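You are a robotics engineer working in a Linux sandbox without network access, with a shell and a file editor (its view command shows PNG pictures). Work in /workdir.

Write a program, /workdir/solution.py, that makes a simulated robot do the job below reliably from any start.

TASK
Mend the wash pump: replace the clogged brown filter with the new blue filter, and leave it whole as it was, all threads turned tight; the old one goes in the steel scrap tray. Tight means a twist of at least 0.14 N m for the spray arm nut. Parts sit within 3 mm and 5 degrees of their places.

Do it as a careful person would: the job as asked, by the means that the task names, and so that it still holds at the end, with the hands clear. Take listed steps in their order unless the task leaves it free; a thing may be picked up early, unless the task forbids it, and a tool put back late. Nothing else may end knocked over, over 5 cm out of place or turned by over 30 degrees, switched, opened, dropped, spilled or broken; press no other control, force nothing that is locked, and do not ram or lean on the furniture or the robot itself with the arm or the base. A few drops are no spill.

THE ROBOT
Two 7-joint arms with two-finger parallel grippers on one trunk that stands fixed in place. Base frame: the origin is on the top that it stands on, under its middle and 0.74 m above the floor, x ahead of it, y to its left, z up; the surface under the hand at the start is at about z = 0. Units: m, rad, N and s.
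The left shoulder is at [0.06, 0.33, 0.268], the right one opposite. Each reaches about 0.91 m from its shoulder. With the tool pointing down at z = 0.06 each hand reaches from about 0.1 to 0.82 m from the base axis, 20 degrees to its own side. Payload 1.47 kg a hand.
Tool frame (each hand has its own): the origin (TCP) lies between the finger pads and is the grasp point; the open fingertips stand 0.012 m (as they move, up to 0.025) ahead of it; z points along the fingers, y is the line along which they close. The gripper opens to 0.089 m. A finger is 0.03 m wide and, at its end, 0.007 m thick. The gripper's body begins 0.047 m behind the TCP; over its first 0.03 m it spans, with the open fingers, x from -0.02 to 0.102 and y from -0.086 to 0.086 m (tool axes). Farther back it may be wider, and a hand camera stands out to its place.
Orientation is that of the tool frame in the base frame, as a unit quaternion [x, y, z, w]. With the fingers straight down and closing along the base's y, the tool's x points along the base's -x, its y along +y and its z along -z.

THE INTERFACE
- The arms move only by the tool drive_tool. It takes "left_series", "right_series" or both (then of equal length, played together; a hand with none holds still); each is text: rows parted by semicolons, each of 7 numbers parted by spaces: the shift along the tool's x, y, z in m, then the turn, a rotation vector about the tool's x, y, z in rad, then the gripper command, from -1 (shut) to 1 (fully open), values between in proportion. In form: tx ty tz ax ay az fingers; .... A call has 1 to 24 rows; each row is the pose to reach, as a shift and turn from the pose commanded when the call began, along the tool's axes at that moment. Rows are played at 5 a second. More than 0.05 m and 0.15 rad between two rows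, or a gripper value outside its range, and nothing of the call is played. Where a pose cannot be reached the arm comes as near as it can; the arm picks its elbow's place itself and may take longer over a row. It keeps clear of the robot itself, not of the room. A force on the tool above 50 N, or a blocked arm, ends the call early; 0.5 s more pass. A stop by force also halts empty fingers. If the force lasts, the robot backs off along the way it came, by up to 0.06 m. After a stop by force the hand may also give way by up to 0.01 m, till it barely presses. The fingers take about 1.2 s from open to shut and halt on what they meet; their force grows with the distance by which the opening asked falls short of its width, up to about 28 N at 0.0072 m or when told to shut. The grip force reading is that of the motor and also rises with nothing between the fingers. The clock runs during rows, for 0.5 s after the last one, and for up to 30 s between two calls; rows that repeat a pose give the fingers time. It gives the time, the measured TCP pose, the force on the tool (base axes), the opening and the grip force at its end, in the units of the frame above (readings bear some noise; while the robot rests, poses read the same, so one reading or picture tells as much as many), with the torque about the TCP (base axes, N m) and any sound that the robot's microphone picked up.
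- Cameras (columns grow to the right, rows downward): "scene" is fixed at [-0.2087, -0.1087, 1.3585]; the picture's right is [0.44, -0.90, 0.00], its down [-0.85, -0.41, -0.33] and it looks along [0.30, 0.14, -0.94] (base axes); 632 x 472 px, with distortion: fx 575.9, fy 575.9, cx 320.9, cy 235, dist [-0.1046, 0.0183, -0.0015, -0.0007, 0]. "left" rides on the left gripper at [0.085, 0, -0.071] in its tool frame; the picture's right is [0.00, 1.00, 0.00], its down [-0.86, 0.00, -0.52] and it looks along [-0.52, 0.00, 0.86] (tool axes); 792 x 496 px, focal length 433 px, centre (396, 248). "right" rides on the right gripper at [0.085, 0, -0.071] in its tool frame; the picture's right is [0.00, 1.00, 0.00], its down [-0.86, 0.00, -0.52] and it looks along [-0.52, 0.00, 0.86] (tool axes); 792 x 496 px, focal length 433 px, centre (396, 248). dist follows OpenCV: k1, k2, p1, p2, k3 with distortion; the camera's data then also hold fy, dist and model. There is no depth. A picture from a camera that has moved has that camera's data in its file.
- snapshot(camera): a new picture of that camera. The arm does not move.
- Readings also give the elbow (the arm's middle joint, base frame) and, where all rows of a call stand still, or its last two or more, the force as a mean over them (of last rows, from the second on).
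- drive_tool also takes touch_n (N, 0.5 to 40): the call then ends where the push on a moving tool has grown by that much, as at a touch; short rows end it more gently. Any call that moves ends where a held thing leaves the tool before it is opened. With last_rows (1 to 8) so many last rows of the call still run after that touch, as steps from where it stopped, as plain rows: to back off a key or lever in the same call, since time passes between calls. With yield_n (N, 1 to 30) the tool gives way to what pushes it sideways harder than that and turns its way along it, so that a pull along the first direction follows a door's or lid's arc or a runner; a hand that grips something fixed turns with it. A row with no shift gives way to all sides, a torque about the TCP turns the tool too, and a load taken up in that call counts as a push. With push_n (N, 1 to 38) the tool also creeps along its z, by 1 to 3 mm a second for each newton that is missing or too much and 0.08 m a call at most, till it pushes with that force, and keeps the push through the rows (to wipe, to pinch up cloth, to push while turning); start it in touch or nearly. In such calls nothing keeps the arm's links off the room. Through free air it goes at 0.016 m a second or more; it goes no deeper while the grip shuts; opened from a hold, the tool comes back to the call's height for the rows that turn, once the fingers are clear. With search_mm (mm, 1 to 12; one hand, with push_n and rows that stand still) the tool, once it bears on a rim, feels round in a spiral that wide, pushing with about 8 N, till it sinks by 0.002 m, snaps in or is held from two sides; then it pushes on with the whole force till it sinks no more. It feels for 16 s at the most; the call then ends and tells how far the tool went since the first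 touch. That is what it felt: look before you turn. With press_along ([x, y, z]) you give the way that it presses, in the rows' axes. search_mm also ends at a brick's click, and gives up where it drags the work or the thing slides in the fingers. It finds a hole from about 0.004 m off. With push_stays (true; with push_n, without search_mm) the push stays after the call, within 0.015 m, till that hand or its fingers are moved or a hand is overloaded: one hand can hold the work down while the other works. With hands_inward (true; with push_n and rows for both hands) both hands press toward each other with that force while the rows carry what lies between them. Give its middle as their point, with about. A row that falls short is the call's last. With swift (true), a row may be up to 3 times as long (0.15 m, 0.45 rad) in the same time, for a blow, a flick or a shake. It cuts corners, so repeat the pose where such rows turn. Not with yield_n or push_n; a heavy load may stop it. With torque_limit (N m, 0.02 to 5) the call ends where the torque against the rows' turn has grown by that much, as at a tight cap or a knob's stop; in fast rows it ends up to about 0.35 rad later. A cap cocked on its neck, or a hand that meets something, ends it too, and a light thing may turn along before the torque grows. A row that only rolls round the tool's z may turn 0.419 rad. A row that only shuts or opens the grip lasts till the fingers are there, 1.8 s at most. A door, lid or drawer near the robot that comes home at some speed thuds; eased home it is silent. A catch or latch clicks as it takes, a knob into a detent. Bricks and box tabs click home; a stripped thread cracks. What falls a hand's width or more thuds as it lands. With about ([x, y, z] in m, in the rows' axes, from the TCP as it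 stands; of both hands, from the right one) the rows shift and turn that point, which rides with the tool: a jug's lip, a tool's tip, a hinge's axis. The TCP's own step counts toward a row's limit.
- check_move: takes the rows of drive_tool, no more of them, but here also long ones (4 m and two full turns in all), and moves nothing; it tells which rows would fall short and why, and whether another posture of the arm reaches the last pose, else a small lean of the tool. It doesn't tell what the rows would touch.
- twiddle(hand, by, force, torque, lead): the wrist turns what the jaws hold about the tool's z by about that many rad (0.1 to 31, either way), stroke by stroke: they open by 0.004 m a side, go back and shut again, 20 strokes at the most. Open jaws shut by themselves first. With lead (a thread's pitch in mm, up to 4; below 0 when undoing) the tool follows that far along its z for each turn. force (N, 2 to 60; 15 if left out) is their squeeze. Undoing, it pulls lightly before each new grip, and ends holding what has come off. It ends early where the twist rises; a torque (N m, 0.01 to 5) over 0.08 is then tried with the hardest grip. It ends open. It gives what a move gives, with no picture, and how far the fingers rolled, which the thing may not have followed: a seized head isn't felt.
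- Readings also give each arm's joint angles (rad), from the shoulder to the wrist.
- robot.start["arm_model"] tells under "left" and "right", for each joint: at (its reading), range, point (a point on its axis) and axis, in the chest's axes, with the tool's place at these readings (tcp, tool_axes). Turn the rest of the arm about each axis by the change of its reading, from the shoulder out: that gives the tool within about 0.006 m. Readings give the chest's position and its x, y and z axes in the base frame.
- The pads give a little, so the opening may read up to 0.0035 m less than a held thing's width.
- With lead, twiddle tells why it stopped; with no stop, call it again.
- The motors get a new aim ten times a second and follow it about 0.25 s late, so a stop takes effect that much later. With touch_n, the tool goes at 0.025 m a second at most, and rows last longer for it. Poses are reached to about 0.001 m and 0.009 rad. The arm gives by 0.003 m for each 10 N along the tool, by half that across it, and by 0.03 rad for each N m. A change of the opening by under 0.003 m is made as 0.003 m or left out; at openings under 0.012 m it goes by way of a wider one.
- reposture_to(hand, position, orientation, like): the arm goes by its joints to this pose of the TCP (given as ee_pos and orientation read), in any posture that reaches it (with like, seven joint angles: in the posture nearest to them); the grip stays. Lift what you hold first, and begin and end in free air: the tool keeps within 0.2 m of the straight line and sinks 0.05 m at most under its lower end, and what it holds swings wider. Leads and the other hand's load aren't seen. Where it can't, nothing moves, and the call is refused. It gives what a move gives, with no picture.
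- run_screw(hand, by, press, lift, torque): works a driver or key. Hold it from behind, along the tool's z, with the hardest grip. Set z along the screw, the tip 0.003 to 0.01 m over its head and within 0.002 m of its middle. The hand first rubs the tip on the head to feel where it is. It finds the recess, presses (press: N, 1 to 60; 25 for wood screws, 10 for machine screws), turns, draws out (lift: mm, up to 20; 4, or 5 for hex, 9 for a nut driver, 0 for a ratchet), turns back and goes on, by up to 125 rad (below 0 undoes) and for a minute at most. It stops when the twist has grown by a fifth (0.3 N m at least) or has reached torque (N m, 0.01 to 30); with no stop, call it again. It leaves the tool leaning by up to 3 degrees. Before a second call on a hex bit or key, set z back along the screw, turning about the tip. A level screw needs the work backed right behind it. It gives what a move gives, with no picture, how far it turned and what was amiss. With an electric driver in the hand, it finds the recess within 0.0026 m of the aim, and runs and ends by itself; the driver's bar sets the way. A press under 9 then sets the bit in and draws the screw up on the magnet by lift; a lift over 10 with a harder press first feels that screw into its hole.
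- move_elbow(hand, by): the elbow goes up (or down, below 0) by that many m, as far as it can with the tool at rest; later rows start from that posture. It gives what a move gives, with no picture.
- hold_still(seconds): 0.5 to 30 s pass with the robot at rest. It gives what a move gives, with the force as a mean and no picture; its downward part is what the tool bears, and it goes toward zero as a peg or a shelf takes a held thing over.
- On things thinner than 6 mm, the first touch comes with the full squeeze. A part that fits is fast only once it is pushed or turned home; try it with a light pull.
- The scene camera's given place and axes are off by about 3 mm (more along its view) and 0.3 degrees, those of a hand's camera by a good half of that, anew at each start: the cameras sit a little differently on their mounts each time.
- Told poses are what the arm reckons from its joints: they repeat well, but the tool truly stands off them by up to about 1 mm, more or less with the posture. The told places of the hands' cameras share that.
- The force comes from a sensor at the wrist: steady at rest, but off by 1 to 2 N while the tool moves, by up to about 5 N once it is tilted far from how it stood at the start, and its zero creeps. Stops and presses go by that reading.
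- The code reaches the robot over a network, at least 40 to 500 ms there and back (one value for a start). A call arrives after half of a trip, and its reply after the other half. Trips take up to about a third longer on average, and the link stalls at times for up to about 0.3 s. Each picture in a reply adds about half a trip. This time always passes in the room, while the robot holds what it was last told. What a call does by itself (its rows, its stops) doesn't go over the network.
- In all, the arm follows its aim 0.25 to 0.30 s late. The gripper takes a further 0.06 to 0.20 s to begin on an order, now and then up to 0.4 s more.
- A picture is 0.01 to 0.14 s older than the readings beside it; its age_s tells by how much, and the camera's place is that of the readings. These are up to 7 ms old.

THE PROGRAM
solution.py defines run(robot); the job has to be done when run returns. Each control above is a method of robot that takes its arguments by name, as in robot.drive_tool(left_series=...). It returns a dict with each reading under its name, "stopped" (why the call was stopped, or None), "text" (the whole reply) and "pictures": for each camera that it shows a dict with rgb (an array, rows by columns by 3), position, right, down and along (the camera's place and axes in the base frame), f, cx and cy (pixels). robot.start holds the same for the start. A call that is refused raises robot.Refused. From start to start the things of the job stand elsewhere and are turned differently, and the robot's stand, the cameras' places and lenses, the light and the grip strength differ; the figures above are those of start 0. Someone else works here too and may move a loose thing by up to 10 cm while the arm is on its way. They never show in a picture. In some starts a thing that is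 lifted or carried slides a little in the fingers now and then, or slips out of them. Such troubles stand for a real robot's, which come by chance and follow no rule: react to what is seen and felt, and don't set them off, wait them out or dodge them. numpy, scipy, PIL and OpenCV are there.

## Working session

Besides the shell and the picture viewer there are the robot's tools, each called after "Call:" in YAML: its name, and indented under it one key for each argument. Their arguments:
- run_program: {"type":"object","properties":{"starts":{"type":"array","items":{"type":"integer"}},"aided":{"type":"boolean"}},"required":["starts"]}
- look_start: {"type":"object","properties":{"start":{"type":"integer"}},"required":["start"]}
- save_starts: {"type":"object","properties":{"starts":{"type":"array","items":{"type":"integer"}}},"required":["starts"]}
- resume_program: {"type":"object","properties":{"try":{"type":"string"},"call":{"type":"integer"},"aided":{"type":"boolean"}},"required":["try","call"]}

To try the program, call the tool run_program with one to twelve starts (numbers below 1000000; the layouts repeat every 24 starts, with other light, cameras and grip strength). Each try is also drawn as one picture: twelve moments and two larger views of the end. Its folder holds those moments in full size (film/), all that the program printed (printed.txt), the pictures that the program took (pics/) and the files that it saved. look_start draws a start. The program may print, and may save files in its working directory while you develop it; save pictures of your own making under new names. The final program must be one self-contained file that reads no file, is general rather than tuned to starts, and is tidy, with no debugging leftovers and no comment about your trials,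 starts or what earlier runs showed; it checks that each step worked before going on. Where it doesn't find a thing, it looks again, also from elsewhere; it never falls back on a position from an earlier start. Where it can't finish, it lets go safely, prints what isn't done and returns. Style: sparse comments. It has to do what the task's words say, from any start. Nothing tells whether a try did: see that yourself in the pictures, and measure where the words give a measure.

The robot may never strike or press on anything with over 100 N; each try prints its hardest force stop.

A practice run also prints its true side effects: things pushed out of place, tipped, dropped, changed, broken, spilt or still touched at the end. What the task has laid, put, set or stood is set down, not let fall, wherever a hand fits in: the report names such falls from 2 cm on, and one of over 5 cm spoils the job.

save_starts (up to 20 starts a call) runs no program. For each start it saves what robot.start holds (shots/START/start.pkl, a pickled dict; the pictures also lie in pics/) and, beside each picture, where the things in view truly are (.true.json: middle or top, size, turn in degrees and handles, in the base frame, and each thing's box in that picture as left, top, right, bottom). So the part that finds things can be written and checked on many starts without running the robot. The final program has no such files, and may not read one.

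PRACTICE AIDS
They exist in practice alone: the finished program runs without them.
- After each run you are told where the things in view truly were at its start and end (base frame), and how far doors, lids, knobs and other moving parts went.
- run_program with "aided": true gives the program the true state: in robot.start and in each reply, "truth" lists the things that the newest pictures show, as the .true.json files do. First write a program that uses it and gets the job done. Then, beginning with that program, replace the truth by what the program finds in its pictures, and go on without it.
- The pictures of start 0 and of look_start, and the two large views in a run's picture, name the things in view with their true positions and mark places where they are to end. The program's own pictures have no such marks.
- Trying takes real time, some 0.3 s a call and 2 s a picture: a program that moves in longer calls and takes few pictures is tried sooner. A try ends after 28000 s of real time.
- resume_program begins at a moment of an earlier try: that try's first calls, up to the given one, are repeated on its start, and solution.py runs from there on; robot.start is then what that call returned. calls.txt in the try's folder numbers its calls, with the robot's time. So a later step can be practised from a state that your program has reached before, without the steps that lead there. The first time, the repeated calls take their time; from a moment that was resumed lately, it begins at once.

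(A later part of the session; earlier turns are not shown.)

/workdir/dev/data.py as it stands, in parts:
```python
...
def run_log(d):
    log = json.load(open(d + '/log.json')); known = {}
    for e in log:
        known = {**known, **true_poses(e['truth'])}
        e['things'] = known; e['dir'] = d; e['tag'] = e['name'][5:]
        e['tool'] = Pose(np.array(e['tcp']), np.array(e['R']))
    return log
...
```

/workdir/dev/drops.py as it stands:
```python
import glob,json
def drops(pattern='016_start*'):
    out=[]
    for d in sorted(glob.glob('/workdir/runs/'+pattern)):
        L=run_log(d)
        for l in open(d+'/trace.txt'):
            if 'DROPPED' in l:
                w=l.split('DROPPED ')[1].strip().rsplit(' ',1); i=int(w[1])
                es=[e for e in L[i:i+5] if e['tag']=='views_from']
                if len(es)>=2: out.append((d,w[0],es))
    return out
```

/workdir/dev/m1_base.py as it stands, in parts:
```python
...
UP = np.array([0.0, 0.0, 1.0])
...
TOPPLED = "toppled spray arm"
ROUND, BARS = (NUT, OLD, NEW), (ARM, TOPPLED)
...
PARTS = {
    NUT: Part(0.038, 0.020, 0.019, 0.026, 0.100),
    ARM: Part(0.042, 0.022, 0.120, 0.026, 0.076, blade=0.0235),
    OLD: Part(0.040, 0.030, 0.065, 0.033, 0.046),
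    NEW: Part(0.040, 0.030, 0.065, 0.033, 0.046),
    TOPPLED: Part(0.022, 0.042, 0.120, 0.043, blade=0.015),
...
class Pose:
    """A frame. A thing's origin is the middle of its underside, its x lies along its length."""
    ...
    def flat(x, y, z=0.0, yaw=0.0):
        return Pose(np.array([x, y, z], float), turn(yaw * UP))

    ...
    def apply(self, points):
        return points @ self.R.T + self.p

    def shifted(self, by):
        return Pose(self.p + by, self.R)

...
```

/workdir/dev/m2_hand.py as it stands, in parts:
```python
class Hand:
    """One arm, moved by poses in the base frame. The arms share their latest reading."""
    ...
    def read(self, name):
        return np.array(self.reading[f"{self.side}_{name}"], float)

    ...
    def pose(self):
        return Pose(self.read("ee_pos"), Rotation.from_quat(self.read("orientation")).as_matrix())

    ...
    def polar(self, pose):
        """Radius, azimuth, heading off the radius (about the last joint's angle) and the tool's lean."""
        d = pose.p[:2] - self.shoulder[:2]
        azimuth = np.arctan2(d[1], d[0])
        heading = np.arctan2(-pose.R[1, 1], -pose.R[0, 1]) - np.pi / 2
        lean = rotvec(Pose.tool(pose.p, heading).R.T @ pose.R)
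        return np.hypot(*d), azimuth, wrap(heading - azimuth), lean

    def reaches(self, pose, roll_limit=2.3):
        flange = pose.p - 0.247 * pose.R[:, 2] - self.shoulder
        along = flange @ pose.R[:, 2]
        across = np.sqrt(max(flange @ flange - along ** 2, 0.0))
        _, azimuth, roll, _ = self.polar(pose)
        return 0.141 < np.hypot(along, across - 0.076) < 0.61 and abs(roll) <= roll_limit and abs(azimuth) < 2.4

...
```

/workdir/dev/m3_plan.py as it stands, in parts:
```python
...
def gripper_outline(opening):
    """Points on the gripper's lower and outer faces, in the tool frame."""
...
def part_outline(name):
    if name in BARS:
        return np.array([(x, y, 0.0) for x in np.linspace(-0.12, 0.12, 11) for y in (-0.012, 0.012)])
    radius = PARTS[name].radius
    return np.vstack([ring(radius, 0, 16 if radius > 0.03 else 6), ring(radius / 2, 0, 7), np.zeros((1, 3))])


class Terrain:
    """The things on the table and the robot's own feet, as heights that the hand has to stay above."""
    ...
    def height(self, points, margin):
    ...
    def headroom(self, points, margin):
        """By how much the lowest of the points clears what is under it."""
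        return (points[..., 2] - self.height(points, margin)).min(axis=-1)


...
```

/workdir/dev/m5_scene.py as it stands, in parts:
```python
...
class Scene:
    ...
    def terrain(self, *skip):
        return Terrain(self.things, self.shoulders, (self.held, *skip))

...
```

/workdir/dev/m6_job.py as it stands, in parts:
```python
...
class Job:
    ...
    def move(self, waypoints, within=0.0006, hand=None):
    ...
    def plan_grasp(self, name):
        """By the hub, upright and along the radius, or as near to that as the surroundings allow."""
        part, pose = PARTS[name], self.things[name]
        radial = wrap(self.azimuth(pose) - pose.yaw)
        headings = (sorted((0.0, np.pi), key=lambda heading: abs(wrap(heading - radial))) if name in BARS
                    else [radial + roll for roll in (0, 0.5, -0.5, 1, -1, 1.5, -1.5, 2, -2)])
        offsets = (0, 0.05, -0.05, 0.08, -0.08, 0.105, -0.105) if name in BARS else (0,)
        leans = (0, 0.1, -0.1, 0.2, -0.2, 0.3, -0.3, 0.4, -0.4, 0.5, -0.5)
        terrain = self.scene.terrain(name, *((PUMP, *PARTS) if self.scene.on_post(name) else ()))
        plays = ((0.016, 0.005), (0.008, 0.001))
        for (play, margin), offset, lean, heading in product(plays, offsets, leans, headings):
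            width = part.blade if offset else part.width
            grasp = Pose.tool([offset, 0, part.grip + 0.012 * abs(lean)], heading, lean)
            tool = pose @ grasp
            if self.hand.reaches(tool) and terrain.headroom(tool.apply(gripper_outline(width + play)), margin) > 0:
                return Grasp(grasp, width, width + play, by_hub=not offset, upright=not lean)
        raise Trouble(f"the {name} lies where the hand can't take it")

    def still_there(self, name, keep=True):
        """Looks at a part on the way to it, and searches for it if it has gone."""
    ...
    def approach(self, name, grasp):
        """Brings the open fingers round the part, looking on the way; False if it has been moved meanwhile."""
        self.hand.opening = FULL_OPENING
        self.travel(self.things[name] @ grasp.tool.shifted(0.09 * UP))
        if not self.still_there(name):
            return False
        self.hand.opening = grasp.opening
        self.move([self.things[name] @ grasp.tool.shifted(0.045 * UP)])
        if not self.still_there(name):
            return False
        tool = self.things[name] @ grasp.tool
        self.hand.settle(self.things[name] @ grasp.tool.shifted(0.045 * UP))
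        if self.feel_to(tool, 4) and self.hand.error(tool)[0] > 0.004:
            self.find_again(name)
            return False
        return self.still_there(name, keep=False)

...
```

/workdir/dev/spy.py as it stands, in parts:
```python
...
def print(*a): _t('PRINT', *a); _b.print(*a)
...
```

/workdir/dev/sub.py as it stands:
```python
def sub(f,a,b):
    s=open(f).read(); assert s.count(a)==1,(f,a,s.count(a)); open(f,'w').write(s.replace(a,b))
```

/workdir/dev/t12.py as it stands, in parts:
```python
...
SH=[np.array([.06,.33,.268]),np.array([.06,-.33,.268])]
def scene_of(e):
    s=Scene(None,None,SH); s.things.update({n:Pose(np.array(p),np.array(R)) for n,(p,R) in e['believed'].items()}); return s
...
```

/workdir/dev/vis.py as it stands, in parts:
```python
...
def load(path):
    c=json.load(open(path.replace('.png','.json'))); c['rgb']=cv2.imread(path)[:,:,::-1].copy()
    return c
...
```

```bash
cd /workdir && ls runs | tail -12; ls runs/021_start50 | head -30; echo; tail -60 runs/021_start50/trace.txt | cut -c1-220
```

```text
019_start48
019_start54
019_start56
019_start57
020_start48
020_start56
021_start26
021_start37
021_start50
021_start53
021_start56
021_start57
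calls.txt
calls2.txt
d000_survey-sweep-views_from.jpg
d001_survey-sweep-views_from.jpg
d002_survey-sweep-views_from.jpg
d003_survey-sweep-views_from.jpg
d004_survey-study_pump-views_from.jpg
d005_survey-study_pump-views_from.jpg
d006_survey-study_pump-views_from.jpg
d007_survey-study_pump-views_from.jpg
d008_fetch-take-approach-still_there.jpg
d009_fetch-take-approach-still_there.jpg
d010_fetch-take-approach-still_there.jpg
d011_fetch-take-unscrew-regrip.jpg
d012_fetch-take-unscrew-regrip.jpg
d013_fetch-take-unscrew-regrip.jpg
d014_fetch-take-unscrew-regrip.jpg
d015_fetch-take-unscrew-regrip.jpg
d016_fetch-take-unscrew-regrip.jpg
d017_fetch-take-unscrew-regrip.jpg
d018_fetch-take-unscrew-regrip.jpg
d019_fetch-take-unscrew-regrip.jpg
d020_fetch-take.jpg
d021_park-lay_down.jpg
d022_park.jpg
d023_fetch-take-approach-still_there.jpg
d024_fetch-take-approach-still_there.jpg
d025_fetch-take-approach-still_there.jpg
d026_fetch-take.jpg
d027_find_again-views_from.jpg

 794 1555.4 look d212_fetch-take-approach-still_there-find_again-locate-examine-views_from
 797 1560.4 look d213_fetch-take-approach-still_there-find_again-locate-examine-views_from
 800 1565.4 look d214_fetch-take-approach-still_there-find_again-locate-examine-views_from
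 800 1565.4 suspects 6s 
          spray arm 0.96 2.9 [0.2904 0.2394 0.    ] err [ 0.4 -1.6  0. ] yaw 0.0 tilt 0.3/0
 800 1565.4 nozzles True
 800 1565.4 PRINT found again spray arm [0.2903 0.2395 0.    ] err [ 0.3 -1.5  0. ] yaw -0.1 tilt 0.0/0 up
 800 1565.4 grasp spray arm [0.105  0.     0.0296] tilt 0.30 0.0395
 803 1575.5 look d215_fetch-take-approach-still_there
 803 1575.5     yes spray arm sup 0.94 seen 0.75 doubt 0.20 [ 0.2892  0.2406 -0.    ] err [-0.8 -0.4 -0. ] yaw 0.0 tilt 0.0/0
 805 1578.0 look d216_fetch-take-approach-still_there
 805 1578.0     NO  spray arm sup 0.83 seen 0.25 doubt 2.88 [ 0.2882  0.2419 -0.    ] err [-1.8  0.9 -0. ] yaw -0.1 tilt 0.0/0
 809 1583.8 look d217_fetch-take-approach-still_there-find_again-views_from
 812 1588.4 look d218_fetch-take-approach-still_there-find_again-views_from
 812 1588.4 suspects 4s 
          spray arm 0.96 1.9 [0.2905 0.2387 0.0012] err [ 0.5 -2.3  1.2] yaw -0.4 tilt 1.3/0 
          toppled spray arm 0.72 0.7 [0.3926 0.0507 0.0539] err [ 102.6 -190.3   53.9] yaw -52.9 tilt 7.1/0
 815 1597.7 look d219_fetch-take-approach-still_there-find_again-locate-examine-views_from
 818 1602.6 look d220_fetch-take-approach-still_there-find_again-locate-examine-views_from
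 821 1607.7 look d221_fetch-take-approach-still_there-find_again-locate-examine-views_from
 821 1607.7 suspects 6s 
          spray arm 0.98 2.9 [0.2903 0.2394 0.0001] err [ 0.3 -1.6  0.1] yaw 0.1 tilt 0.4/0
 821 1607.7 nozzles True
 821 1607.7 PRINT found again spray arm [0.2902 0.2393 0.    ] err [ 0.2 -1.7  0. ] yaw -0.0 tilt 0.0/0 up
 821 1607.7 grasp spray arm [0.105  0.     0.0296] tilt 0.30 0.0395
 824 1617.8 look d222_fetch-take-approach-still_there
 824 1617.8     yes spray arm sup 0.94 seen 0.75 doubt 0.20 [ 0.2894  0.2405 -0.    ] err [-0.6 -0.5 -0. ] yaw 0.0 tilt 0.0/0
 829 1623.0 look d223_fetch-take-approach-still_there
 829 1623.0     NO  spray arm sup 0.83 seen 0.25 doubt 2.85 [ 0.2884  0.2418 -0.    ] err [-1.6  0.8 -0. ] yaw -0.1 tilt 0.0/0
 833 1628.8 look d224_fetch-take-approach-still_there-find_again-views_from
 836 1633.5 look d225_fetch-take-approach-still_there-find_again-views_from
 836 1633.5 suspects 5s 
          spray arm 0.96 2.0 [0.2902 0.2387 0.0007] err [ 0.2 -2.3  0.7] yaw -0.4 tilt 1.3/0 
          toppled spray arm 0.72 0.7 [0.3998 0.0553 0.0038] err [ 109.8 -185.7    3.8] yaw -52.9 tilt 6.8/0
 839 1642.9 look d226_fetch-take-approach-still_there-find_again-locate-examine-views_from
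 842 1647.8 look d227_fetch-take-approach-still_there-find_again-locate-examine-views_from
 845 1652.8 look d228_fetch-take-approach-still_there-find_again-locate-examine-views_from
 845 1652.8 suspects 6s 
          spray arm 0.97 2.9 [ 0.2903  0.2394 -0.    ] err [ 0.3 -1.6 -0. ] yaw 0.0 tilt 0.4/0
 845 1652.8 nozzles True
 845 1652.8 PRINT found again spray arm [0.2902 0.2394 0.    ] err [ 0.2 -1.6  0. ] yaw -0.1 tilt 0.0/0 up
 845 1652.8 grasp spray arm [0.105  0.     0.0296] tilt 0.30 0.0395
 848 1662.8 look d229_fetch-take-approach-still_there
 848 1662.8     yes spray arm sup 0.94 seen 0.75 doubt 0.20 [ 0.2893  0.2407 -0.    ] err [-0.7 -0.3 -0. ] yaw 0.0 tilt 0.0/0
 851 1666.1 look d230_fetch-take-approach-still_there
 851 1666.1     NO  spray arm sup 0.83 seen 0.25 doubt 2.84 [ 0.2888  0.2414 -0.    ] err [-1.2  0.4 -0. ] yaw -0.1 tilt 0.0/0
 855 1672.0 look d231_fetch-take-approach-still_there-find_again-views_from
 858 1676.6 look d232_fetch-take-approach-still_there-find_again-views_from
 858 1676.6 suspects 4s 
          spray arm 0.97 1.9 [0.2903 0.2386 0.0011] err [ 0.3 -2.4  1.1] yaw -0.5 tilt 1.5/0 
          toppled spray arm 0.79 1.1 [0.4178 0.169  0.0233] err [127.8 -72.   23.3] yaw -54.8 tilt 19.9/0 
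          toppled spray arm 0.70 0.8 [0.401  0.1004 0.0479] err [ 111.  -140.6   47.9] yaw -52.5 tilt 2.3/0
 861 1685.8 look d233_fetch-take-approach-still_there-find_again-locate-examine-views_from
 864 1690.8 look d234_fetch-take-approach-still_there-find_again-locate-examine-views_from
 867 1695.7 look d235_fetch-take-approach-still_there-find_again-locate-examine-views_from
 867 1695.7 suspects 6s 
          spray arm 0.97 2.9 [0.2902 0.2395 0.0001] err [ 0.2 -1.5  0.1] yaw -0.0 tilt 0.2/0
 867 1695.7 nozzles True
 867 1695.7 PRINT found again spray arm [0.2902 0.2395 0.    ] err [ 0.2 -1.5  0. ] yaw -0.1 tilt 0.0/0 up
 867 1695.7 PRINT STOPPED the spray arm can't be got at
```

```bash
cd /workdir/dev && cat spy.py drop2.py plan.py build.sh t12.py; cat data.py | head -80
```

```text
# ---- development logging only ----
import json as _json, builtins as _b, time as _time, traceback as _tb, inspect as _insp
_NAMES = {'spray arm nut': NUT, 'white spray arm': ARM, 'clogged brown filter': OLD, 'blue filter': NEW, 'wash pump': PUMP, 'steel scrap tray': TRAY, 'leaflet': LEAFLET}
_S = dict(clock=0, truth={}, centre={}, log=[], n=0, job=None)
def _t(*a): open('trace.txt', 'a').write('%4d %6.1f ' % (_S['n'], _S['clock']) + ' '.join(str(x) for x in a) + '\n')
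def print(*a): _t('PRINT', *a); _b.print(*a)
def _where():
    return '>'.join(f.function for f in _insp.stack(0)[::-1] if f.function in vars(Job) and f.function not in ('transfer', 'move', 'feel_to'))
class _Spy:
    def __init__(s, r): s.r = r; s.start = r.start; s.Refused = r.Refused
    def __getattr__(s, k):
        def call(**kw):
            _S['n'] += 1
            r = getattr(s.r, k)(**kw)
            if 'left_ee_pos' in r:
                _S['clock'] = r['clock']
                open('calls2.txt', 'a').write(f"{_S['n']} {k} {_where()} t={r['clock']} {r['left_ee_pos']} q={r['left_joint angles']} F={r['left_ft_force']} T={r['left_wrist_torque']} w={r['left_gripper_width']} {'R %s %s %s %s' % (r['right_ee_pos'], r['right_joint angles'], r['right_ft_force'], r['right_gripper_width']) if 'right_series' in kw else ''} {(r['stopped'] or '')[:90]} {[l for l in r['text'].split(chr(10)) if 'sound' in l or 'heard' in l]}\n")
            elif k == 'check_move' and 'fall short' in r['text']: _t('check_move', r['text'][:200].replace('\n', ' '))
            if k == 'snapshot':
                j = _S['job']; pic = r['pictures'][kw['camera']]; name = 'd%03d_%s' % (len(_S['log']), _where().replace('>', '-'))
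                for t in r.get('truth', []):
                    n = _NAMES.get(t['name'])
                    if n:
                        p = Pose.flat(t['centre'][0], t['centre'][1], t['foot_top_z'][0], np.radians(t['yaw']))
                        _S['centre'][n] = np.array(t['centre']); _S['truth'][n] = (p @ Pose.flat(-0.009, 0, 0) if n == PUMP else p, t['tilt'])
                cv2.imwrite(name + '.jpg', pic['rgb'][:, :, ::-1], [1, 97])
                _S['log'].append(dict(name=name, cam='left', held=j.scene.held, truth=r.get('truth', []), tcp=j.hand.pose.p.tolist(), R=j.hand.pose.R.tolist(), width=j.hand.width, mount=j.scene.mount.tolist(),
                                      believed={n: [p.p.tolist(), p.R.tolist()] for n, p in j.things.items()}, pic={a: np.asarray(v).tolist() for a, v in pic.items() if a != 'rgb'}))
                _json.dump(_S['log'], open('log.json', 'w'))
                _t('look', name)
            return r
        return call
def _err(n, p):
    m = ARM if n == TOPPLED else n
    if m not in _S['truth']: return p.p.round(4)
    q, tilt = _S['truth'][m]
    if tilt > 3 and n in PARTS: q = Pose(_S['centre'][m] - p.R[:, 2] * PARTS[n].height / 2, q.R)
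    return f'{p.p.round(4)} err {((p.p - q.p) * 1000).round(1)} yaw {np.degrees(wrap(2 * (p.yaw - q.yaw))) / 2 * (n not in (NUT, OLD, NEW)):.1f} tilt {np.degrees(p.tilt):.1f}/{tilt}'
def _wrap(cls, name, after):
    f = getattr(cls, name)
    def g(self, *a, **k):
        r = f(self, *a, **k); after(self, r, *a, **k); return r
    setattr(cls, name, g)
_wrap(Scene, 'believes', lambda s, r, si, v: _S.get('quiet') or _t('   ', 'yes' if r else 'NO ', si.name, 'sup %.2f seen %.2f doubt %.2f' % (si.support, si.seen, si.doubt * 1000), _err(si.name, si.pose)))
_wrap(Scene, 'measure_grip', lambda s, r, v: _t('    grip', s.held, (s.in_hand.p * 1000).round(1), _err(s.held, s.hand.pose @ s.in_hand)))
_wrap(Scene, 'calibrate', lambda s, r, v: _t('mount', (s.mount * 1000).round(1)))
_wrap(Job, 'lower', lambda s, r, p: _t('lower', s.scene.held, round(r * 1000, 1), s.hand.read('ft_force')))
_wrap(Job, 'parking_place', lambda s, r, n: _t('parking', n, r.p, round(np.degrees(r.yaw))))
_wrap(Job, 'turn_nut', lambda s, r, *a, **k: _t('turn', round(a[0], 2), s.things[NUT].p[2].round(4), s.hand.read('ft_force'), s.hand.read('wrist_torque'), (r or '')[:70]))
_wrap(Job, 'draw_tight', lambda s, r: _t('tight', r, s.hand.read('wrist_torque')))
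_wrap(Hand, 'feel_for_hole', lambda s, r: print('hole search'))
_wrap(Hand, 'reposture', lambda s, r, *a, **k: _t('reposture', s.side, s.read('joint angles'), s.reading['stopped']))
_wrap(Job, 'find_again', lambda s, r, n: print('found again', s.scene.lie(n), _err(s.scene.lie(n), s.things[s.scene.lie(n)]), 'up' if s.scene.arm_upright else 'DOWN'))
_sus = Scene.suspects
def _suspects(s, *a):
    _S['quiet'] = True; t0 = _time.time(); r = _sus(s, *a); _S['quiet'] = False
    _t('suspects %.0fs' % (_time.time() - t0), *['\n          %s %.2f %.1f %s' % (x.name, x.support, x.seen, _err(x.name, x.pose)) for x in r]); return r
Scene.suspects = _suspects
_wrap(Scene, 'shows_nozzles', lambda s, r, v: _t('nozzles', r))
_wrap(Job, 'plan_grasp', lambda s, r, n: _t('grasp', n, r.tool.p, 'tilt %.2f' % (np.pi - r.tool.tilt), r.opening))
_wrap(Job, 'turn_over', lambda s, r: print('turned over'))
_wrap(Job, 'meeting_place', lambda s, r: _t('meet', r[0].p))
_wrap(Job, '__init__', lambda s, r, robot: _S.update(job=s))
_run = run
def run(robot):
    np.set_printoptions(suppress=True, precision=4)
    _run(_Spy(robot))


# ---- development: deliberate drops inside the normal flow ----
_rng = np.random.default_rng()
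def _drop(job, goal, lo=0.015, hi=0.15):
    hand, scene = job.hand, job.scene
    outline = np.vstack([gripper_outline(hand.width), scene.in_hand.apply(part_outline(scene.held))])
    route = plan_routes(hand, hand.pose, goal, outline, scene.terrain())[0]
    d = _rng.uniform(lo, hi)
    k = max(int(np.argmin([abs(apart(p, job.things[PUMP]) - d) for p in route])), 1)
    if k > 4: hand.follow(route[:k - 3]); route = route[k - 3:]; k = 3
    poses, last = [], hand.pose
    for w in route[:k + 2]:
        shift, spin = w.p - last.p, rotvec(last.R.T @ w.R)
        n = int(max(1, np.ceil(max(np.linalg.norm(shift) / 0.03, np.linalg.norm(spin) / 0.13))))
        poses += [Pose(last.p + shift * i / n, last.R @ turn(spin * i / n)) for i in range(1, n + 1)]; last = w
    rows = hand.rows_to(poses[:24])
    f = 2 * (hand.width + 0.012) / FULL_OPENING - 1
    text = ";".join(" ".join(f"{v:.5f}" for v in (*row, f if i >= len(rows) - 3 else -1)) for i, row in enumerate(rows))
    hand.reading.update(job.robot.drive_tool(left_series=text))
    hand.rest(1.0)
    hand.set_opening(0)
    job.check_hold()
def _dropping(job, name, times):
    left = [times]
    def deliver(name):
        if left[0]:
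            left[0] -= 1
            base = TRAY if name == OLD else PUMP
            far = apart(job.hand.pose, job.things[PUMP]) > 0.05
            if name == OLD or far: goal = job.tool_at(job.place_on(name, base).at_height(TRAY_RIM + 0.02 if name == OLD else STUD_TOP + 0.014))
            else: goal = job.tool_at(job.parking_place(name)).shifted(0.025 * UP)
            _drop(job, goal, 0.03, 0.25 if name == OLD else 0.15)
        job.scrap(name) if name == OLD else job.park(name)
    job.transfer(name, deliver, attempts=times + 4)
def run(robot):
    np.set_printoptions(suppress=True, precision=4)
    job = Job(_Spy(robot))
    try:
        job.survey()
        for name, times in PLAN: _dropping(job, name, times)
    except Trouble as t:
        print('STOPPED', t)
    job.withdraw()
PLAN = ((NUT, 0), (ARM, 4))
cd /workdir/dev
python - "$@" <<'Q'
import sys
parts=[open(f).read().strip('\n') for f in ('m1_base.py','m2_hand.py','m3_plan.py','m4_see.py','m5_scene.py','m6_job.py')]
s='\n\n\n'.join(parts)+'\n'
if sys.argv[1]=='dev': s+=open('spy.py').read()
for extra in sys.argv[2:]: s+=open(extra).read()
open('/workdir/solution.py','w').write(s)
compile(s,'solution.py','exec')
Q
wc -l /workdir/solution.py
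exec(open('t0.py').read()); exec(open('drops.py').read()); exec(open('m5_scene.py').read())
import sys
np.set_printoptions(precision=1)
SH=[np.array([.06,.33,.268]),np.array([.06,-.33,.268])]
def scene_of(e):
    s=Scene(None,None,SH); s.things.update({n:Pose(np.array(p),np.array(R)) for n,(p,R) in e['believed'].items()}); return s
def centre(n,p): return p.apply(np.array([0,0,PARTS[n].height/2]))
if __name__=='__main__':
  for d,name,es in drops():
    if name not in sys.argv[1:]: continue
    t0=time.time()
    tr=[t for e in es for t in e['truth'] if NAMES.get(t['name'])==name][-1]
    sc=scene_of(es[0]); V=[view_of(e,np.array(e['mount'])) for e in es]
    S=sc.suspects(name,V[:2],sc.things[name],.16)
    err=lambda n,p:np.linalg.norm(centre(n,p)-tr['centre'])*1000
    line=f"{d[-2:]} z{tr['centre'][2]} t{tr['tilt']:3d} | "+'; '.join(f'{s.name[:5]} s{s.support:.2f} e{err(s.name,s.pose):.0f}' for s in S)
    if len(V)>2:
        ok=sc.verify(name,V[2:],Pose.flat(*tr['centre'])); n=sc.lie(name)
        line+=f" | {ok} {n} e{err(n,sc.things[n]):.1f} t{np.degrees(sc.things[n].tilt):.0f} up {sc.arm_upright}"
    print(line,'%.1fs'%(time.time()-t0),flush=True)
import json, glob, cv2, numpy as np
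exec(open('/workdir/dev/m1_base.py').read())
NAMES = {'spray arm nut': NUT, 'white spray arm': ARM, 'clogged brown filter': OLD, 'blue filter': NEW,
         'wash pump': PUMP, 'steel scrap tray': TRAY, 'leaflet': LEAFLET}
def true_poses(truth):
    out = {}
    for t in truth:
        n = NAMES.get(t['name'])
        if not n: continue
        p = Pose.flat(t['centre'][0], t['centre'][1], t['foot_top_z'][0], np.radians(t['yaw']))
        if n == PUMP: p = p @ Pose.flat(-0.009, 0, 0)
        out[n] = p
    return out
def run_log(d):
    log = json.load(open(d + '/log.json')); known = {}
    for e in log:
        known = {**known, **true_poses(e['truth'])}
        e['things'] = known; e['dir'] = d; e['tag'] = e['name'][5:]
        e['tool'] = Pose(np.array(e['tcp']), np.array(e['R']))
    return log
def picture(e):
    p = dict(e['pic']); p['rgb'] = cv2.imread(f"{e['dir']}/{e['name']}.jpg")[:, :, ::-1].copy(); return p
RUNS = sorted(glob.glob('/workdir/runs/012_start*')) + sorted(glob.glob('/workdir/runs/011_start*'))
```

```bash
cd /workdir/dev && tail -25 ../runs/021_start57/trace.txt | cut -c1-200; cat t0.py; cat > t16.py <<'E'
exec(open('t12.py').read().split("if __name__")[0])
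exec(open('m2_hand.py').read())
np.set_printoptions(precision=3,suppress=True)
L=run_log('/workdir/runs/021_start57'); e=L[-1]
sc=scene_of(e)
for n,p in sc.things.items(): print(n,p.p,np.degrees(p.yaw),np.degrees(p.tilt))
print([ (t['name'],t['centre'],t['yaw'],t['tilt'],t.get('size')) for t in e['truth']])
E
python t16.py
```

```text
 370  642.3 suspects 5s 
          toppled spray arm 0.96 1.9 [0.2431 0.2787 0.0011] err [-0.3 -0.4  1.1] yaw -0.3 tilt 1.1/90 
          toppled spray arm 0.86 0.9 [0.3699 0.2312 0.0003] err [127.5 -47.6   0.3] yaw -0.2 tilt 1.5/90
 373  650.4 look d088_find_again-locate-examine-views_from
 376  654.8 look d089_find_again-locate-examine-views_from
 379  659.4 look d090_find_again-locate-examine-views_from
 379  659.4 suspects 7s 
          toppled spray arm 0.96 2.8 [0.2426 0.279  0.0001] err [-1.1 -0.6  0.1] yaw -0.3 tilt 2.3/90 
          spray arm 0.73 1.6 [0.1383 0.1307 0.0493] err [-110.1 -151.8   37.2] yaw 49.7 tilt 36.0/90
 379  659.4 PRINT found again toppled spray arm [0.2425 0.279  0.    ] err [-0.5 -0.   0. ] yaw -0.3 tilt 0.0/90 DOWN
 379  659.4 PRINT Trying again: the toppled spray arm lies where the hand can't take it.
 382  669.5 look d091_find_again-views_from
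 385  673.9 look d092_find_again-views_from
 385  673.9 suspects 5s 
          toppled spray arm 0.96 1.9 [0.2437 0.2785 0.0014] err [ 0.3 -0.6  1.4] yaw -0.3 tilt 1.1/90 
          toppled spray arm 0.78 1.0 [ 0.1096  0.3281 -0.0048] err [-134.9   49.4   -4.8] yaw -0.3 tilt 4.2/90 
          toppled spray arm 0.90 0.8 [0.3709 0.231  0.0016] err [128.2 -47.9   1.6] yaw -0.1 tilt 0.7/90
 388  682.2 look d093_find_again-locate-examine-views_from
 391  686.7 look d094_find_again-locate-examine-views_from
 394  691.1 look d095_find_again-locate-examine-views_from
 394  691.1 suspects 7s 
          toppled spray arm 0.96 2.8 [0.2427 0.2793 0.0002] err [-1.  -0.5  0.2] yaw -0.3 tilt 2.8/90 
          spray arm 0.70 1.6 [0.1375 0.1301 0.0483] err [-111.1 -152.2   36.2] yaw 49.6 tilt 36.1/90
 394  691.1 PRINT found again toppled spray arm [0.2428 0.2795 0.    ] err [-0.2  0.5 -0. ] yaw -0.3 tilt 0.0/90 DOWN
 394  691.1 PRINT STOPPED the toppled spray arm lies where the hand can't take it
exec(open('/workdir/dev/data.py').read())
for m in ('m3_plan','m4_see'): exec(open(f'/workdir/dev/{m}.py').read())
import time
np.set_printoptions(suppress=True, precision=1, linewidth=200)
ROBOT=[cylinder(0.05,0,0.28)+[0.06,y,0] for y in (.33,-.33)]+[cylinder(0.064,0,0.015)+[0.06,y,0] for y in (.33,-.33)]+[box((-.04,.08),(-.045,.045),(0,.16))]
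def view_of(e, mount=np.zeros(6), held=True):
    s=[e['tool'].apply(p) for p in finger_solids(e['width'])]
    if e['held'] and held: s+=[e['things'][e['held']].apply(p) for p in SOLIDS[e['held']]]
    return View(picture(e), s, mount)
def solids_of(things, skip):
    return ROBOT+[things[n].apply(p) for n in things if n not in skip for p in SOLIDS[n]]
def overlay(e, v, name, pose, solids, im=None, reach=0.002):
    if im is None:
        im=picture(e)['rgb'][:,:,::-1].copy()
        m=v.clear(solids,pose.p[2]+EDGES[name][0].points[0,2]); cs,_=cv2.findContours(m.astype(np.uint8),cv2.RETR_LIST,cv2.CHAIN_APPROX_SIMPLE); cv2.drawContours(im,cs,-1,(255,255,0),1)
    f=v.match(EDGES[name],pose,solids,reach); r=v.misfit(f,pose)
    for row,u,rr in zip(f,v.project(pose.apply(f[:,:3])),r):
        cv2.circle(im,tuple(int(a) for a in u.round()),1,(0,255,0) if row[7]>.5 and abs(rr)<2 else (0,0,255),-1)
    return im
leaflet [0.469 0.155 0.   ] -79.85547540020349 5.193302344775284e-06
tray [ 0.203 -0.159 -0.   ] 0.13179188487036236 3.52019892386405e-06
blue filter [0.175 0.5   0.   ] -3.6680346919524816e-11 8.537736462515939e-07
brown filter [0.17  0.15  0.046] 90.08626460128359 1.7032730748045993e-05
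nut [0.299 0.019 0.   ] -30.250317020567095 0.0
pump [0.17 0.15 0.  ] 90.08626460128359 1.7621689505503623e-05
toppled spray arm [0.243 0.279 0.   ] 159.68525699374794 0.0Traceback (most recent call last):
  File "/workdir/dev/t16.py", line 7, in <module>
    print([ (t['name'],t['centre'],t['yaw'],t['tilt'],t.get('size')) for t in e['truth']])
                       ~^^^^^^^^^^
KeyError: 'centre'
```

```bash
cd /workdir/dev && cat > t16.py <<'E'
exec(open('t12.py').read().split("if __name__")[0])
exec(open('m2_hand.py').read())
np.set_printoptions(precision=3,suppress=True)
L=run_log('/workdir/runs/021_start57'); e=L[-1]
sc=scene_of(e)
class R: start={'arm_model':{'left':{'point':[[.06,.33,0]]}},'chest position':[0,0,.268]}
hand=Hand(R,'left',{})
name=TOPPLED; part=PARTS[name]; pose=sc.things[name]
for off in (0,.05,-.05,.08,-.08,.105,-.105):
  for head in (0,np.pi):
    row=[]
    for lean in (0,.2,-.2,.4,-.4):
        w=part.blade if off else part.width
        tool=pose@Pose.tool([off,0,part.grip+.012*abs(lean)],head,lean)
        pts=tool.apply(gripper_outline(w+.008))
        bad=[n for n in sc.things if n!=name and Terrain({n:sc.things[n]},[]).headroom(pts,.001)<0]
        if Terrain({},SH).headroom(pts,.001)<0: bad.append('robot')
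        row.append(f"{lean}:{'R' if hand.reaches(tool) else '-'}{hand.polar(tool)[2]:.1f}{''.join(b[0] for b in bad)}")
    print(off,round(head,1),row)
print([t for t in e['truth']])
E
python t16.py; ls ../runs/021_start57 | tail -14
```

```text
0 0 ['0:-3.1p', '0.2:-3.1p', '-0.2:-3.1p', '0.4:-3.1', '-0.4:-3.1p']
0 3.1 ['0:--0.1p', '0.2:R-0.1p', '-0.2:--0.1p', '0.4:R-0.1p', '-0.4:--0.1']
0.05 0 ['0:-3.0pr', '0.2:-3.0pr', '-0.2:-3.0pr', '0.4:-3.0pr', '-0.4:-3.0p']
0.05 3.1 ['0:--0.1p', '0.2:--0.1p', '-0.2:--0.1pr', '0.4:R-0.1p', '-0.4:--0.1pr']
-0.05 0 ['0:-3.1', '0.2:-3.1', '-0.2:-3.1', '0.4:-3.1', '-0.4:-3.1']
-0.05 3.1 ['0:R-0.1l', '0.2:R-0.1l', '-0.2:--0.1', '0.4:R-0.1l', '-0.4:--0.1']
0.08 0 ['0:-3.0pr', '0.2:-3.0pr', '-0.2:-3.0pr', '0.4:-3.0pr', '-0.4:-3.0pr']
0.08 3.1 ['0:--0.1pr', '0.2:--0.1p', '-0.2:--0.1pr', '0.4:--0.1p', '-0.4:--0.1pr']
-0.08 0 ['0:-3.1', '0.2:-3.1', '-0.2:-3.1', '0.4:-3.1', '-0.4:-3.1l']
-0.08 3.1 ['0:R-0.1l', '0.2:R-0.1l', '-0.2:R-0.1l', '0.4:R-0.1l', '-0.4:--0.1']
0.105 0 ['0:-3.0pr', '0.2:-3.0pr', '-0.2:-3.0pr', '0.4:-3.0pr', '-0.4:-3.0pr']
0.105 3.1 ['0:--0.2pr', '0.2:--0.2pr', '-0.2:--0.2pr', '0.4:--0.2p', '-0.4:--0.2pr']
-0.105 0 ['0:-3.1l', '0.2:-3.1l', '-0.2:-3.1l', '0.4:-3.1l', '-0.4:-3.1l']
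-0.105 3.1 ['0:R-0.1l', '0.2:R-0.1l', '-0.2:R-0.1l', '0.4:R-0.1l', '-0.4:--0.1l']
[{'name': 'blue filter', 'centre': [0.178, 0.498, 0.015], 'size': [0.13, 0.13, 0.03], 'yaw': -57.0, 'tilt': 0, 'foot_top_z': [0.0, 0.03]}, {'name': 'white spray arm', 'centre': [0.243, 0.279, 0.021], 'size': [0.24, 0.042, 0.022], 'yaw': -20.0, 'tilt': 90, 'foot_top_z': [-0.002, 0.044]}, {'name': 'spray arm nut', 'centre': [0.299, 0.019, 0.01], 'size': [0.038, 0.038, 0.02], 'yaw': -82.0, 'tilt': 0, 'foot_top_z': [0.0, 0.02]}, {'name': 'clogged brown filter', 'centre': [0.169, 0.149, 0.061], 'size': [0.13, 0.13, 0.03], 'yaw': -90.0, 'tilt': 0, 'foot_top_z': [0.046, 0.076]}, {'name': 'pump scrap', 'top': [0.2, -0.16, 0.004], 'size': [0.184, 0.184], 'yaw': -90.0}, {'name': 'wash pump', 'centre': [0.17, 0.141, 0.057], 'size': [0.273, 0.164, 0.113], 'yaw': -90.0, 'tilt': 0, 'foot_top_z': [0.0, 0.113]}, {'name': 'leaflet', 'centre': [0.471, 0.153, 0.133], 'size': [0.42, 0.193, 0.265], 'yaw': -81.0, 'tilt': 0, 'foot_top_z': [0.0, 0.265]}, {'name': 'steel scrap tray', 'centre': [0.2, -0.16, 0.011], 'size': [0.19, 0.19, 0.022], 'yaw': -90.0, 'tilt': 0, 'foot_top_z': [0.0, 0.022]}]
d089_find_again-locate-examine-views_from.jpg
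d090_find_again-locate-examine-views_from.jpg
d091_find_again-views_from.jpg
d092_find_again-views_from.jpg
d093_find_again-locate-examine-views_from.jpg
d094_find_again-locate-examine-views_from.jpg
d095_find_again-locate-examine-views_from.jpg
film
film.png
log.json
pics
printed.txt
solution.py
trace.txt
```

```bash
cd /workdir/dev && python - <<'E'
import pickle,glob
f=sorted(glob.glob('/workdir/shots/*/start.pkl'))[0]
s=pickle.load(open(f,'rb')); print(s['arm_model']['left']['range'])
E
cat > t17.py <<'E'
exec(open('t12.py').read().split("if __name__")[0])
exec(open('m2_hand.py').read())
np.set_printoptions(precision=3,suppress=True)
class R: start={'arm_model':{'left':{'point':[[.06,.33,0]]},'right':{'point':[[.06,-.33,0]]}},'chest position':[0,0,.268]}
hand=Hand(R,'left',{}); right=Hand(R,'right',{})
def can(sc,name,pose,offsets,hand=hand,leans=(0,.1,-.1,.2,-.2,.3,-.3,.4,-.4,.5,-.5),lim=2.3):
    part=PARTS[name]; terrain=sc.terrain(*BARS)
    for off,lean,head in product(offsets,leans,(0,np.pi)):
        w=part.blade if off else part.width
        tool=pose@Pose.tool([off,0,part.grip+.012*abs(lean)],head,lean)
        if hand.reaches(tool,lim) and terrain.headroom(tool.apply(gripper_outline(w+.008)),.001)>0: return True
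    return False
pm=lambda *a:(0,)+tuple(s*x for x in a for s in (1,-1))
rng=np.random.default_rng(0); res=[]
for d in sorted(glob.glob('/workdir/runs/02[01]_start*'))+sorted(glob.glob('/workdir/runs/019_start*')):
    e=run_log(d)[-1]; sc=scene_of(e); T=sc.terrain(*BARS); n=0
    while n<60:
        name=BARS[n%2]; a,r=rng.uniform(-np.pi,np.pi),rng.uniform(.1,.24)
        pose=Pose.flat(.17+r*np.cos(a),.15+r*np.sin(a),0,rng.uniform(0,np.pi))
        if pose.p[0]<.05 or T.height(pose.apply(part_outline(name)),-.005).max()>0: continue
        n+=1
        x=[can(sc,name,pose,pm(.05,.08,.105)),can(sc,name,pose,pm(.04,.06,.08,.105))]
        x+=[x[1] or can(sc,name,pose,pm(.04,.06,.08,.105),lim=2.7), x[1] or can(sc,name,pose,pm(.04,.06,.08,.105),right)]
        res.append(x)
        if not x[1]: print(d[-7:],name,pose.p,round(np.degrees(pose.yaw)),x)
print(np.mean(res,axis=0),len(res))
e=run_log('/workdir/runs/021_start57')[-1]; sc=scene_of(e); print(can(sc,TOPPLED,sc.things[TOPPLED],pm(.04,.06,.08,.105)))
E
time python t17.py | tail -50
```

```text
[[-3.05433, 3.05433], [-2.02458, 2.05949], [-3.05433, 3.05433], [-0.05236, 3.15905], [-3.05433, 3.05433], [-1.65806, 3.10669], [-3.05433, 3.05433]]Traceback (most recent call last):
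  File "/workdir/dev/t17.py", line 16, in <module>
    e=run_log(d)[-1]; sc=scene_of(e); T=sc.terrain(*BARS); n=0
      ~~~~~~~^^^
  File "<string>", line 15, in run_log
FileNotFoundError: [Errno 2] No such file or directory: '/workdir/runs/020_start48/log.json'

real	0m0.292s
user	0m0.470s
sys	0m0.028s
```

```bash
cd /workdir/dev && sed -i "s#runs/02\[01\]_start#runs/021_start#" t17.py && time python t17.py | tail -50
```

```text
start37 toppled spray arm [0.199 0.319 0.   ] 134 [False, False, False, True]
start50 spray arm [0.174 0.343 0.   ] 141 [False, False, False, True]
start50 spray arm [0.152 0.351 0.   ] 137 [False, False, False, False]
start53 spray arm [0.15  0.354 0.   ] 137 [False, False, False, False]
start56 spray arm [0.272 0.165 0.   ] 93 [False, False, False, True]
start57 spray arm [0.215 0.293 0.   ] 131 [False, False, False, True]
start57 spray arm [0.269 0.134 0.   ] 90 [False, False, False, False]
start57 spray arm [0.216 0.332 0.   ] 123 [True, False, False, True]
start57 spray arm [0.067 0.075 0.   ] 116 [False, False, True, True]
start57 spray arm [0.332 0.236 0.   ] 98 [False, False, False, False]
start48 spray arm [0.161 0.36  0.   ] 136 [False, False, False, True]
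start48 spray arm [0.21  0.015 0.   ] 18 [False, False, False, False]
start48 spray arm [0.155 0.352 0.   ] 145 [False, False, False, False]
start54 spray arm [0.356 0.137 0.   ] 77 [False, False, False, False]
start54 toppled spray arm [0.07 0.08 0.  ] 119 [False, False, True, True]
start57 toppled spray arm [0.151 0.351 0.   ] 137 [False, False, False, True]
[0.973 0.973 0.977 0.988] 600
True
real	0m9.387s
user	0m9.553s
sys	0m0.036s
```

```bash
cd /workdir/dev && python - <<'E'
from sub import sub
sub('m6_job.py',"offsets = (0, 0.05, -0.05, 0.08, -0.08, 0.105, -0.105) if name in BARS else (0,)",
 "offsets = (0, 0.055, -0.055, 0.04, -0.04, 0.08, -0.08, 0.105, -0.105) if name in BARS else (0,)")
sub('m6_job.py',"""        self.move([self.things[name] @ grasp.tool.shifted(0.045 * UP)])
        if not self.still_there(name):""","""        self.move([self.things[name] @ grasp.tool.shifted(0.045 * UP)])
        if not self.still_there(name, keep=grasp.by_hub):""")
E
bash build.sh dev
```

```text
1498 /workdir/solution.py
```

Call:
run_program:
  starts: [29,31,32,35,38,39,41,42]
  aided: true

```text
start 29: the program ran to its end; ended at 457 s after 327 calls; force stops 0; side effects: none; picture: runs/022_start29/film.png
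truly, at the start (base frame, m): blue filter middle [0.226, 0.411, 0.015], turned -23.0 degrees; white spray arm middle [0.17, 0.15, 0.087], turned -90.0 degrees; spray arm nut middle [0.17, 0.15, 0.11], turned -90.0 degrees; clogged brown filter middle [0.17, 0.15, 0.061], turned -90.0 degrees; pump scrap top [0.2, -0.16, 0.004], turned -90.0 degrees; leaflet middle [0.517, 0.105, 0.133], turned -85.0 degrees; wash pump middle [0.17, 0.141, 0.057], turned -90.0 degrees; steel scrap tray middle [0.2, -0.16, 0.011], turned -90.0 degrees
truly, at the end (base frame, m): blue filter middle [0.17, 0.149, 0.061], turned -108.0 degrees; white spray arm middle [0.17, 0.149, 0.087], turned -90.0 degrees; spray arm nut middle [0.17, 0.15, 0.11], turned -83.0 degrees; clogged brown filter middle [0.2, -0.162, 0.019], turned -106.0 degrees; pump scrap top [0.2, -0.16, 0.004], turned -90.0 degrees; wash pump middle [0.17, 0.142, 0.057], turned -90.0 degrees; leaflet middle [0.517, 0.105, 0.133], turned -85.0 degrees; steel scrap tray middle [0.2, -0.16, 0.011], turned -90.0 degrees
The pump has its new filter, the nut is tight and the old filter is in the tray.

start 31: the program ran to its end; ended at 517 s after 354 calls; force stops 0; side effects: none; picture: runs/022_start31/film.png
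truly, at the start (base frame, m): blue filter middle [0.279, 0.452, 0.015], turned 147.0 degrees; white spray arm middle [0.17, 0.15, 0.087], turned -90.0 degrees; spray arm nut middle [0.17, 0.15, 0.11], turned -90.0 degrees; clogged brown filter middle [0.17, 0.15, 0.061], turned -90.0 degrees; pump scrap top [0.2, -0.16, 0.004], turned -90.0 degrees; leaflet middle [0.512, 0.044, 0.133], turned -101.0 degrees; wash pump middle [0.17, 0.141, 0.057], turned -90.0 degrees; steel scrap tray middle [0.2, -0.16, 0.011], turned -90.0 degrees
truly, at the end (base frame, m): blue filter middle [0.17, 0.149, 0.061], turned 60.0 degrees; white spray arm middle [0.17, 0.149, 0.087], turned -90.0 degrees; spray arm nut middle [0.17, 0.15, 0.11], turned -54.0 degrees; clogged brown filter middle [0.2, -0.161, 0.019], turned -106.0 degrees; pump scrap top [0.2, -0.16, 0.004], turned -90.0 degrees; wash pump middle [0.17, 0.142, 0.057], turned -90.0 degrees; leaflet middle [0.512, 0.044, 0.133], turned -101.0 degrees; steel scrap tray middle [0.2, -0.16, 0.011], turned -90.0 degrees
hole search
found again spray arm [0.4186 0.3071 0.    ] err [-0.4  0.1  0. ] yaw -0.3 tilt 0.0/0 up
The pump has its new filter, the nut is tight and the old filter is in the tray.

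start 32: the program ran to its end; ended at 546 s after 332 calls; force stops 0; side effects: none; picture: runs/022_start32/film.png
truly, at the start (base frame, m): blue filter middle [0.213, 0.396, 0.015], turned 138.0 degrees; white spray arm middle [0.17, 0.15, 0.087], turned -90.0 degrees; spray arm nut middle [0.17, 0.15, 0.11], turned -90.0 degrees; clogged brown filter middle [0.17, 0.15, 0.061], turned -90.0 degrees; pump scrap top [0.2, -0.16, 0.004], turned -90.0 degrees; leaflet middle [0.474, 0.016, 0.133], turned -84.0 degrees; wash pump middle [0.17, 0.141, 0.057], turned -90.0 degrees; steel scrap tray middle [0.2, -0.16, 0.011], turned -90.0 degrees
truly, at the end (base frame, m): blue filter middle [0.171, 0.152, 0.061], turned 56.0 degrees; white spray arm middle [0.171, 0.152, 0.087], turned -90.0 degrees; spray arm nut middle [0.171, 0.152, 0.11], turned -73.0 degrees; clogged brown filter middle [0.2, -0.161, 0.019], turned -106.0 degrees; pump scrap top [0.2, -0.16, 0.004], turned -90.0 degrees; wash pump middle [0.171, 0.143, 0.057], turned -90.0 degrees; leaflet middle [0.474, 0.016, 0.133], turned -84.0 degrees; steel scrap tray middle [0.2, -0.16, 0.011], turned -90.0 degrees
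The pump has its new filter, the nut is tight and the old filter is in the tray.

start 35: the program ran to its end; ended at 551 s after 326 calls; force stops 0; side effects: none; picture: runs/022_start35/film.png
truly, at the start (base frame, m): blue filter middle [0.271, 0.491, 0.015], turned 14.0 degrees; white spray arm middle [0.17, 0.15, 0.087], turned -90.0 degrees; spray arm nut middle [0.17, 0.15, 0.11], turned -90.0 degrees; clogged brown filter middle [0.17, 0.15, 0.061], turned -90.0 degrees; pump scrap top [0.2, -0.16, 0.004], turned -90.0 degrees; leaflet middle [0.492, 0.066, 0.133], turned -80.0 degrees; wash pump middle [0.17, 0.141, 0.057], turned -90.0 degrees
truly, at the end (base frame, m): blue filter middle [0.17, 0.149, 0.061], turned -82.0 degrees; white spray arm middle [0.17, 0.151, 0.087], turned -90.0 degrees; spray arm nut middle [0.17, 0.15, 0.11], turned -81.0 degrees; clogged brown filter middle [0.2, -0.162, 0.019], turned -105.0 degrees; pump scrap top [0.2, -0.16, 0.004], turned -90.0 degrees; wash pump middle [0.17, 0.141, 0.057], turned -90.0 degrees; leaflet middle [0.492, 0.066, 0.133], turned -80.0 degrees; steel scrap tray middle [0.2, -0.16, 0.011], turned -90.0 degrees
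hole search
The pump has its new filter, the nut is tight and the old filter is in the tray.

start 38: the program ran to its end; ended at 445 s after 323 calls; force stops 0; side effects: none; picture: runs/022_start38/film.png
truly, at the start (base frame, m): blue filter middle [0.247, 0.406, 0.015], turned -23.0 degrees; white spray arm middle [0.17, 0.15, 0.087], turned -90.0 degrees; spray arm nut middle [0.17, 0.15, 0.11], turned -90.0 degrees; clogged brown filter middle [0.17, 0.15, 0.061], turned -90.0 degrees; leaflet middle [0.459, 0.042, 0.133], turned -83.0 degrees; wash pump middle [0.17, 0.141, 0.057], turned -90.0 degrees; steel scrap tray middle [0.2, -0.16, 0.011], turned -90.0 degrees
truly, at the end (base frame, m): blue filter middle [0.171, 0.151, 0.061], turned -104.0 degrees; white spray arm middle [0.17, 0.15, 0.087], turned -90.0 degrees; spray arm nut middle [0.17, 0.15, 0.11], turned -80.0 degrees; clogged brown filter middle [0.2, -0.161, 0.019], turned -106.0 degrees; pump scrap top [0.2, -0.16, 0.004], turned -90.0 degrees; wash pump middle [0.17, 0.142, 0.057], turned -90.0 degrees; leaflet middle [0.459, 0.042, 0.133], turned -83.0 degrees; steel scrap tray middle [0.2, -0.16, 0.011], turned -90.0 degrees
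The pump has its new filter, the nut is tight and the old filter is in the tray.

start 39: the program ran to its end; ended at 442 s after 322 calls; force stops 0; side effects: none; picture: runs/022_start39/film.png
truly, at the start (base frame, m): blue filter middle [0.225, 0.438, 0.015], turned 66.0 degrees; white spray arm middle [0.17, 0.15, 0.087], turned -90.0 degrees; spray arm nut middle [0.17, 0.15, 0.11], turned -90.0 degrees; clogged brown filter middle [0.17, 0.15, 0.061], turned -90.0 degrees; pump scrap top [0.2, -0.16, 0.004], turned -90.0 degrees; leaflet middle [0.478, 0.136, 0.133], turned -80.0 degrees
truly, at the end (base frame, m): blue filter middle [0.17, 0.15, 0.061], turned -26.0 degrees; white spray arm middle [0.17, 0.15, 0.087], turned -90.0 degrees; spray arm nut middle [0.17, 0.15, 0.11], turned -71.0 degrees; clogged brown filter middle [0.201, -0.161, 0.019], turned -104.0 degrees; pump scrap top [0.2, -0.16, 0.004], turned -90.0 degrees; wash pump middle [0.17, 0.142, 0.057], turned -90.0 degrees; leaflet middle [0.478, 0.136, 0.133], turned -80.0 degrees; steel scrap tray middle [0.2, -0.16, 0.011], turned -90.0 degrees
The pump has its new filter, the nut is tight and the old filter is in the tray.

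start 41: the program ran to its end; ended at 440 s after 323 calls; force stops 0; side effects: none; picture: runs/022_start41/film.png
truly, at the start (base frame, m): blue filter middle [0.279, 0.425, 0.015], turned -139.0 degrees; white spray arm middle [0.17, 0.15, 0.087], turned -90.0 degrees; spray arm nut middle [0.17, 0.15, 0.11], turned -90.0 degrees; clogged brown filter middle [0.17, 0.15, 0.061], turned -90.0 degrees; pump scrap top [0.2, -0.16, 0.004], turned -90.0 degrees; leaflet middle [0.525, 0.273, 0.133], turned -83.0 degrees; wash pump middle [0.17, 0.141, 0.057], turned -90.0 degrees; steel scrap tray middle [0.2, -0.16, 0.011], turned -90.0 degrees
truly, at the end (base frame, m): blue filter middle [0.17, 0.149, 0.061], turned 138.0 degrees; white spray arm middle [0.17, 0.149, 0.087], turned -90.0 degrees; spray arm nut middle [0.17, 0.15, 0.11], turned -75.0 degrees; clogged brown filter middle [0.201, -0.161, 0.019], turned -106.0 degrees; pump scrap top [0.2, -0.16, 0.004], turned -90.0 degrees; wash pump middle [0.17, 0.141, 0.057], turned -90.0 degrees; steel scrap tray middle [0.2, -0.16, 0.011], turned -90.0 degrees; leaflet middle [0.525, 0.273, 0.133], turned -83.0 degrees
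The pump has its new filter, the nut is tight and the old filter is in the tray.

start 42: the program ran to its end; ended at 477 s after 336 calls; force stops 0; side effects: none; picture: runs/022_start42/film.png
truly, at the start (base frame, m): blue filter middle [0.301, 0.419, 0.015], turned 8.0 degrees; white spray arm middle [0.17, 0.15, 0.087], turned -90.0 degrees; spray arm nut middle [0.17, 0.15, 0.11], turned -90.0 degrees; clogged brown filter middle [0.17, 0.15, 0.061], turned -90.0 degrees; pump scrap top [0.2, -0.16, 0.004], turned -90.0 degrees; leaflet middle [0.45, 0.06, 0.133], turned -96.0 degrees; wash pump middle [0.17, 0.141, 0.057], turned -90.0 degrees; steel scrap tray middle [0.2, -0.16, 0.011], turned -90.0 degrees
truly, at the end (base frame, m): blue filter middle [0.17, 0.15, 0.061], turned -72.0 degrees; white spray arm middle [0.17, 0.149, 0.087], turned -90.0 degrees; spray arm nut middle [0.17, 0.15, 0.11], turned 158.0 degrees; clogged brown filter middle [0.2, -0.161, 0.019], turned -106.0 degrees; pump scrap top [0.2, -0.16, 0.004], turned -90.0 degrees; wash pump middle [0.17, 0.141, 0.057], turned -90.0 degrees; leaflet middle [0.45, 0.06, 0.133], turned -96.0 degrees; steel scrap tray middle [0.2, -0.16, 0.011], turned -90.0 degrees
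The pump has its new filter, the nut is tight and the old filter is in the tray.
```

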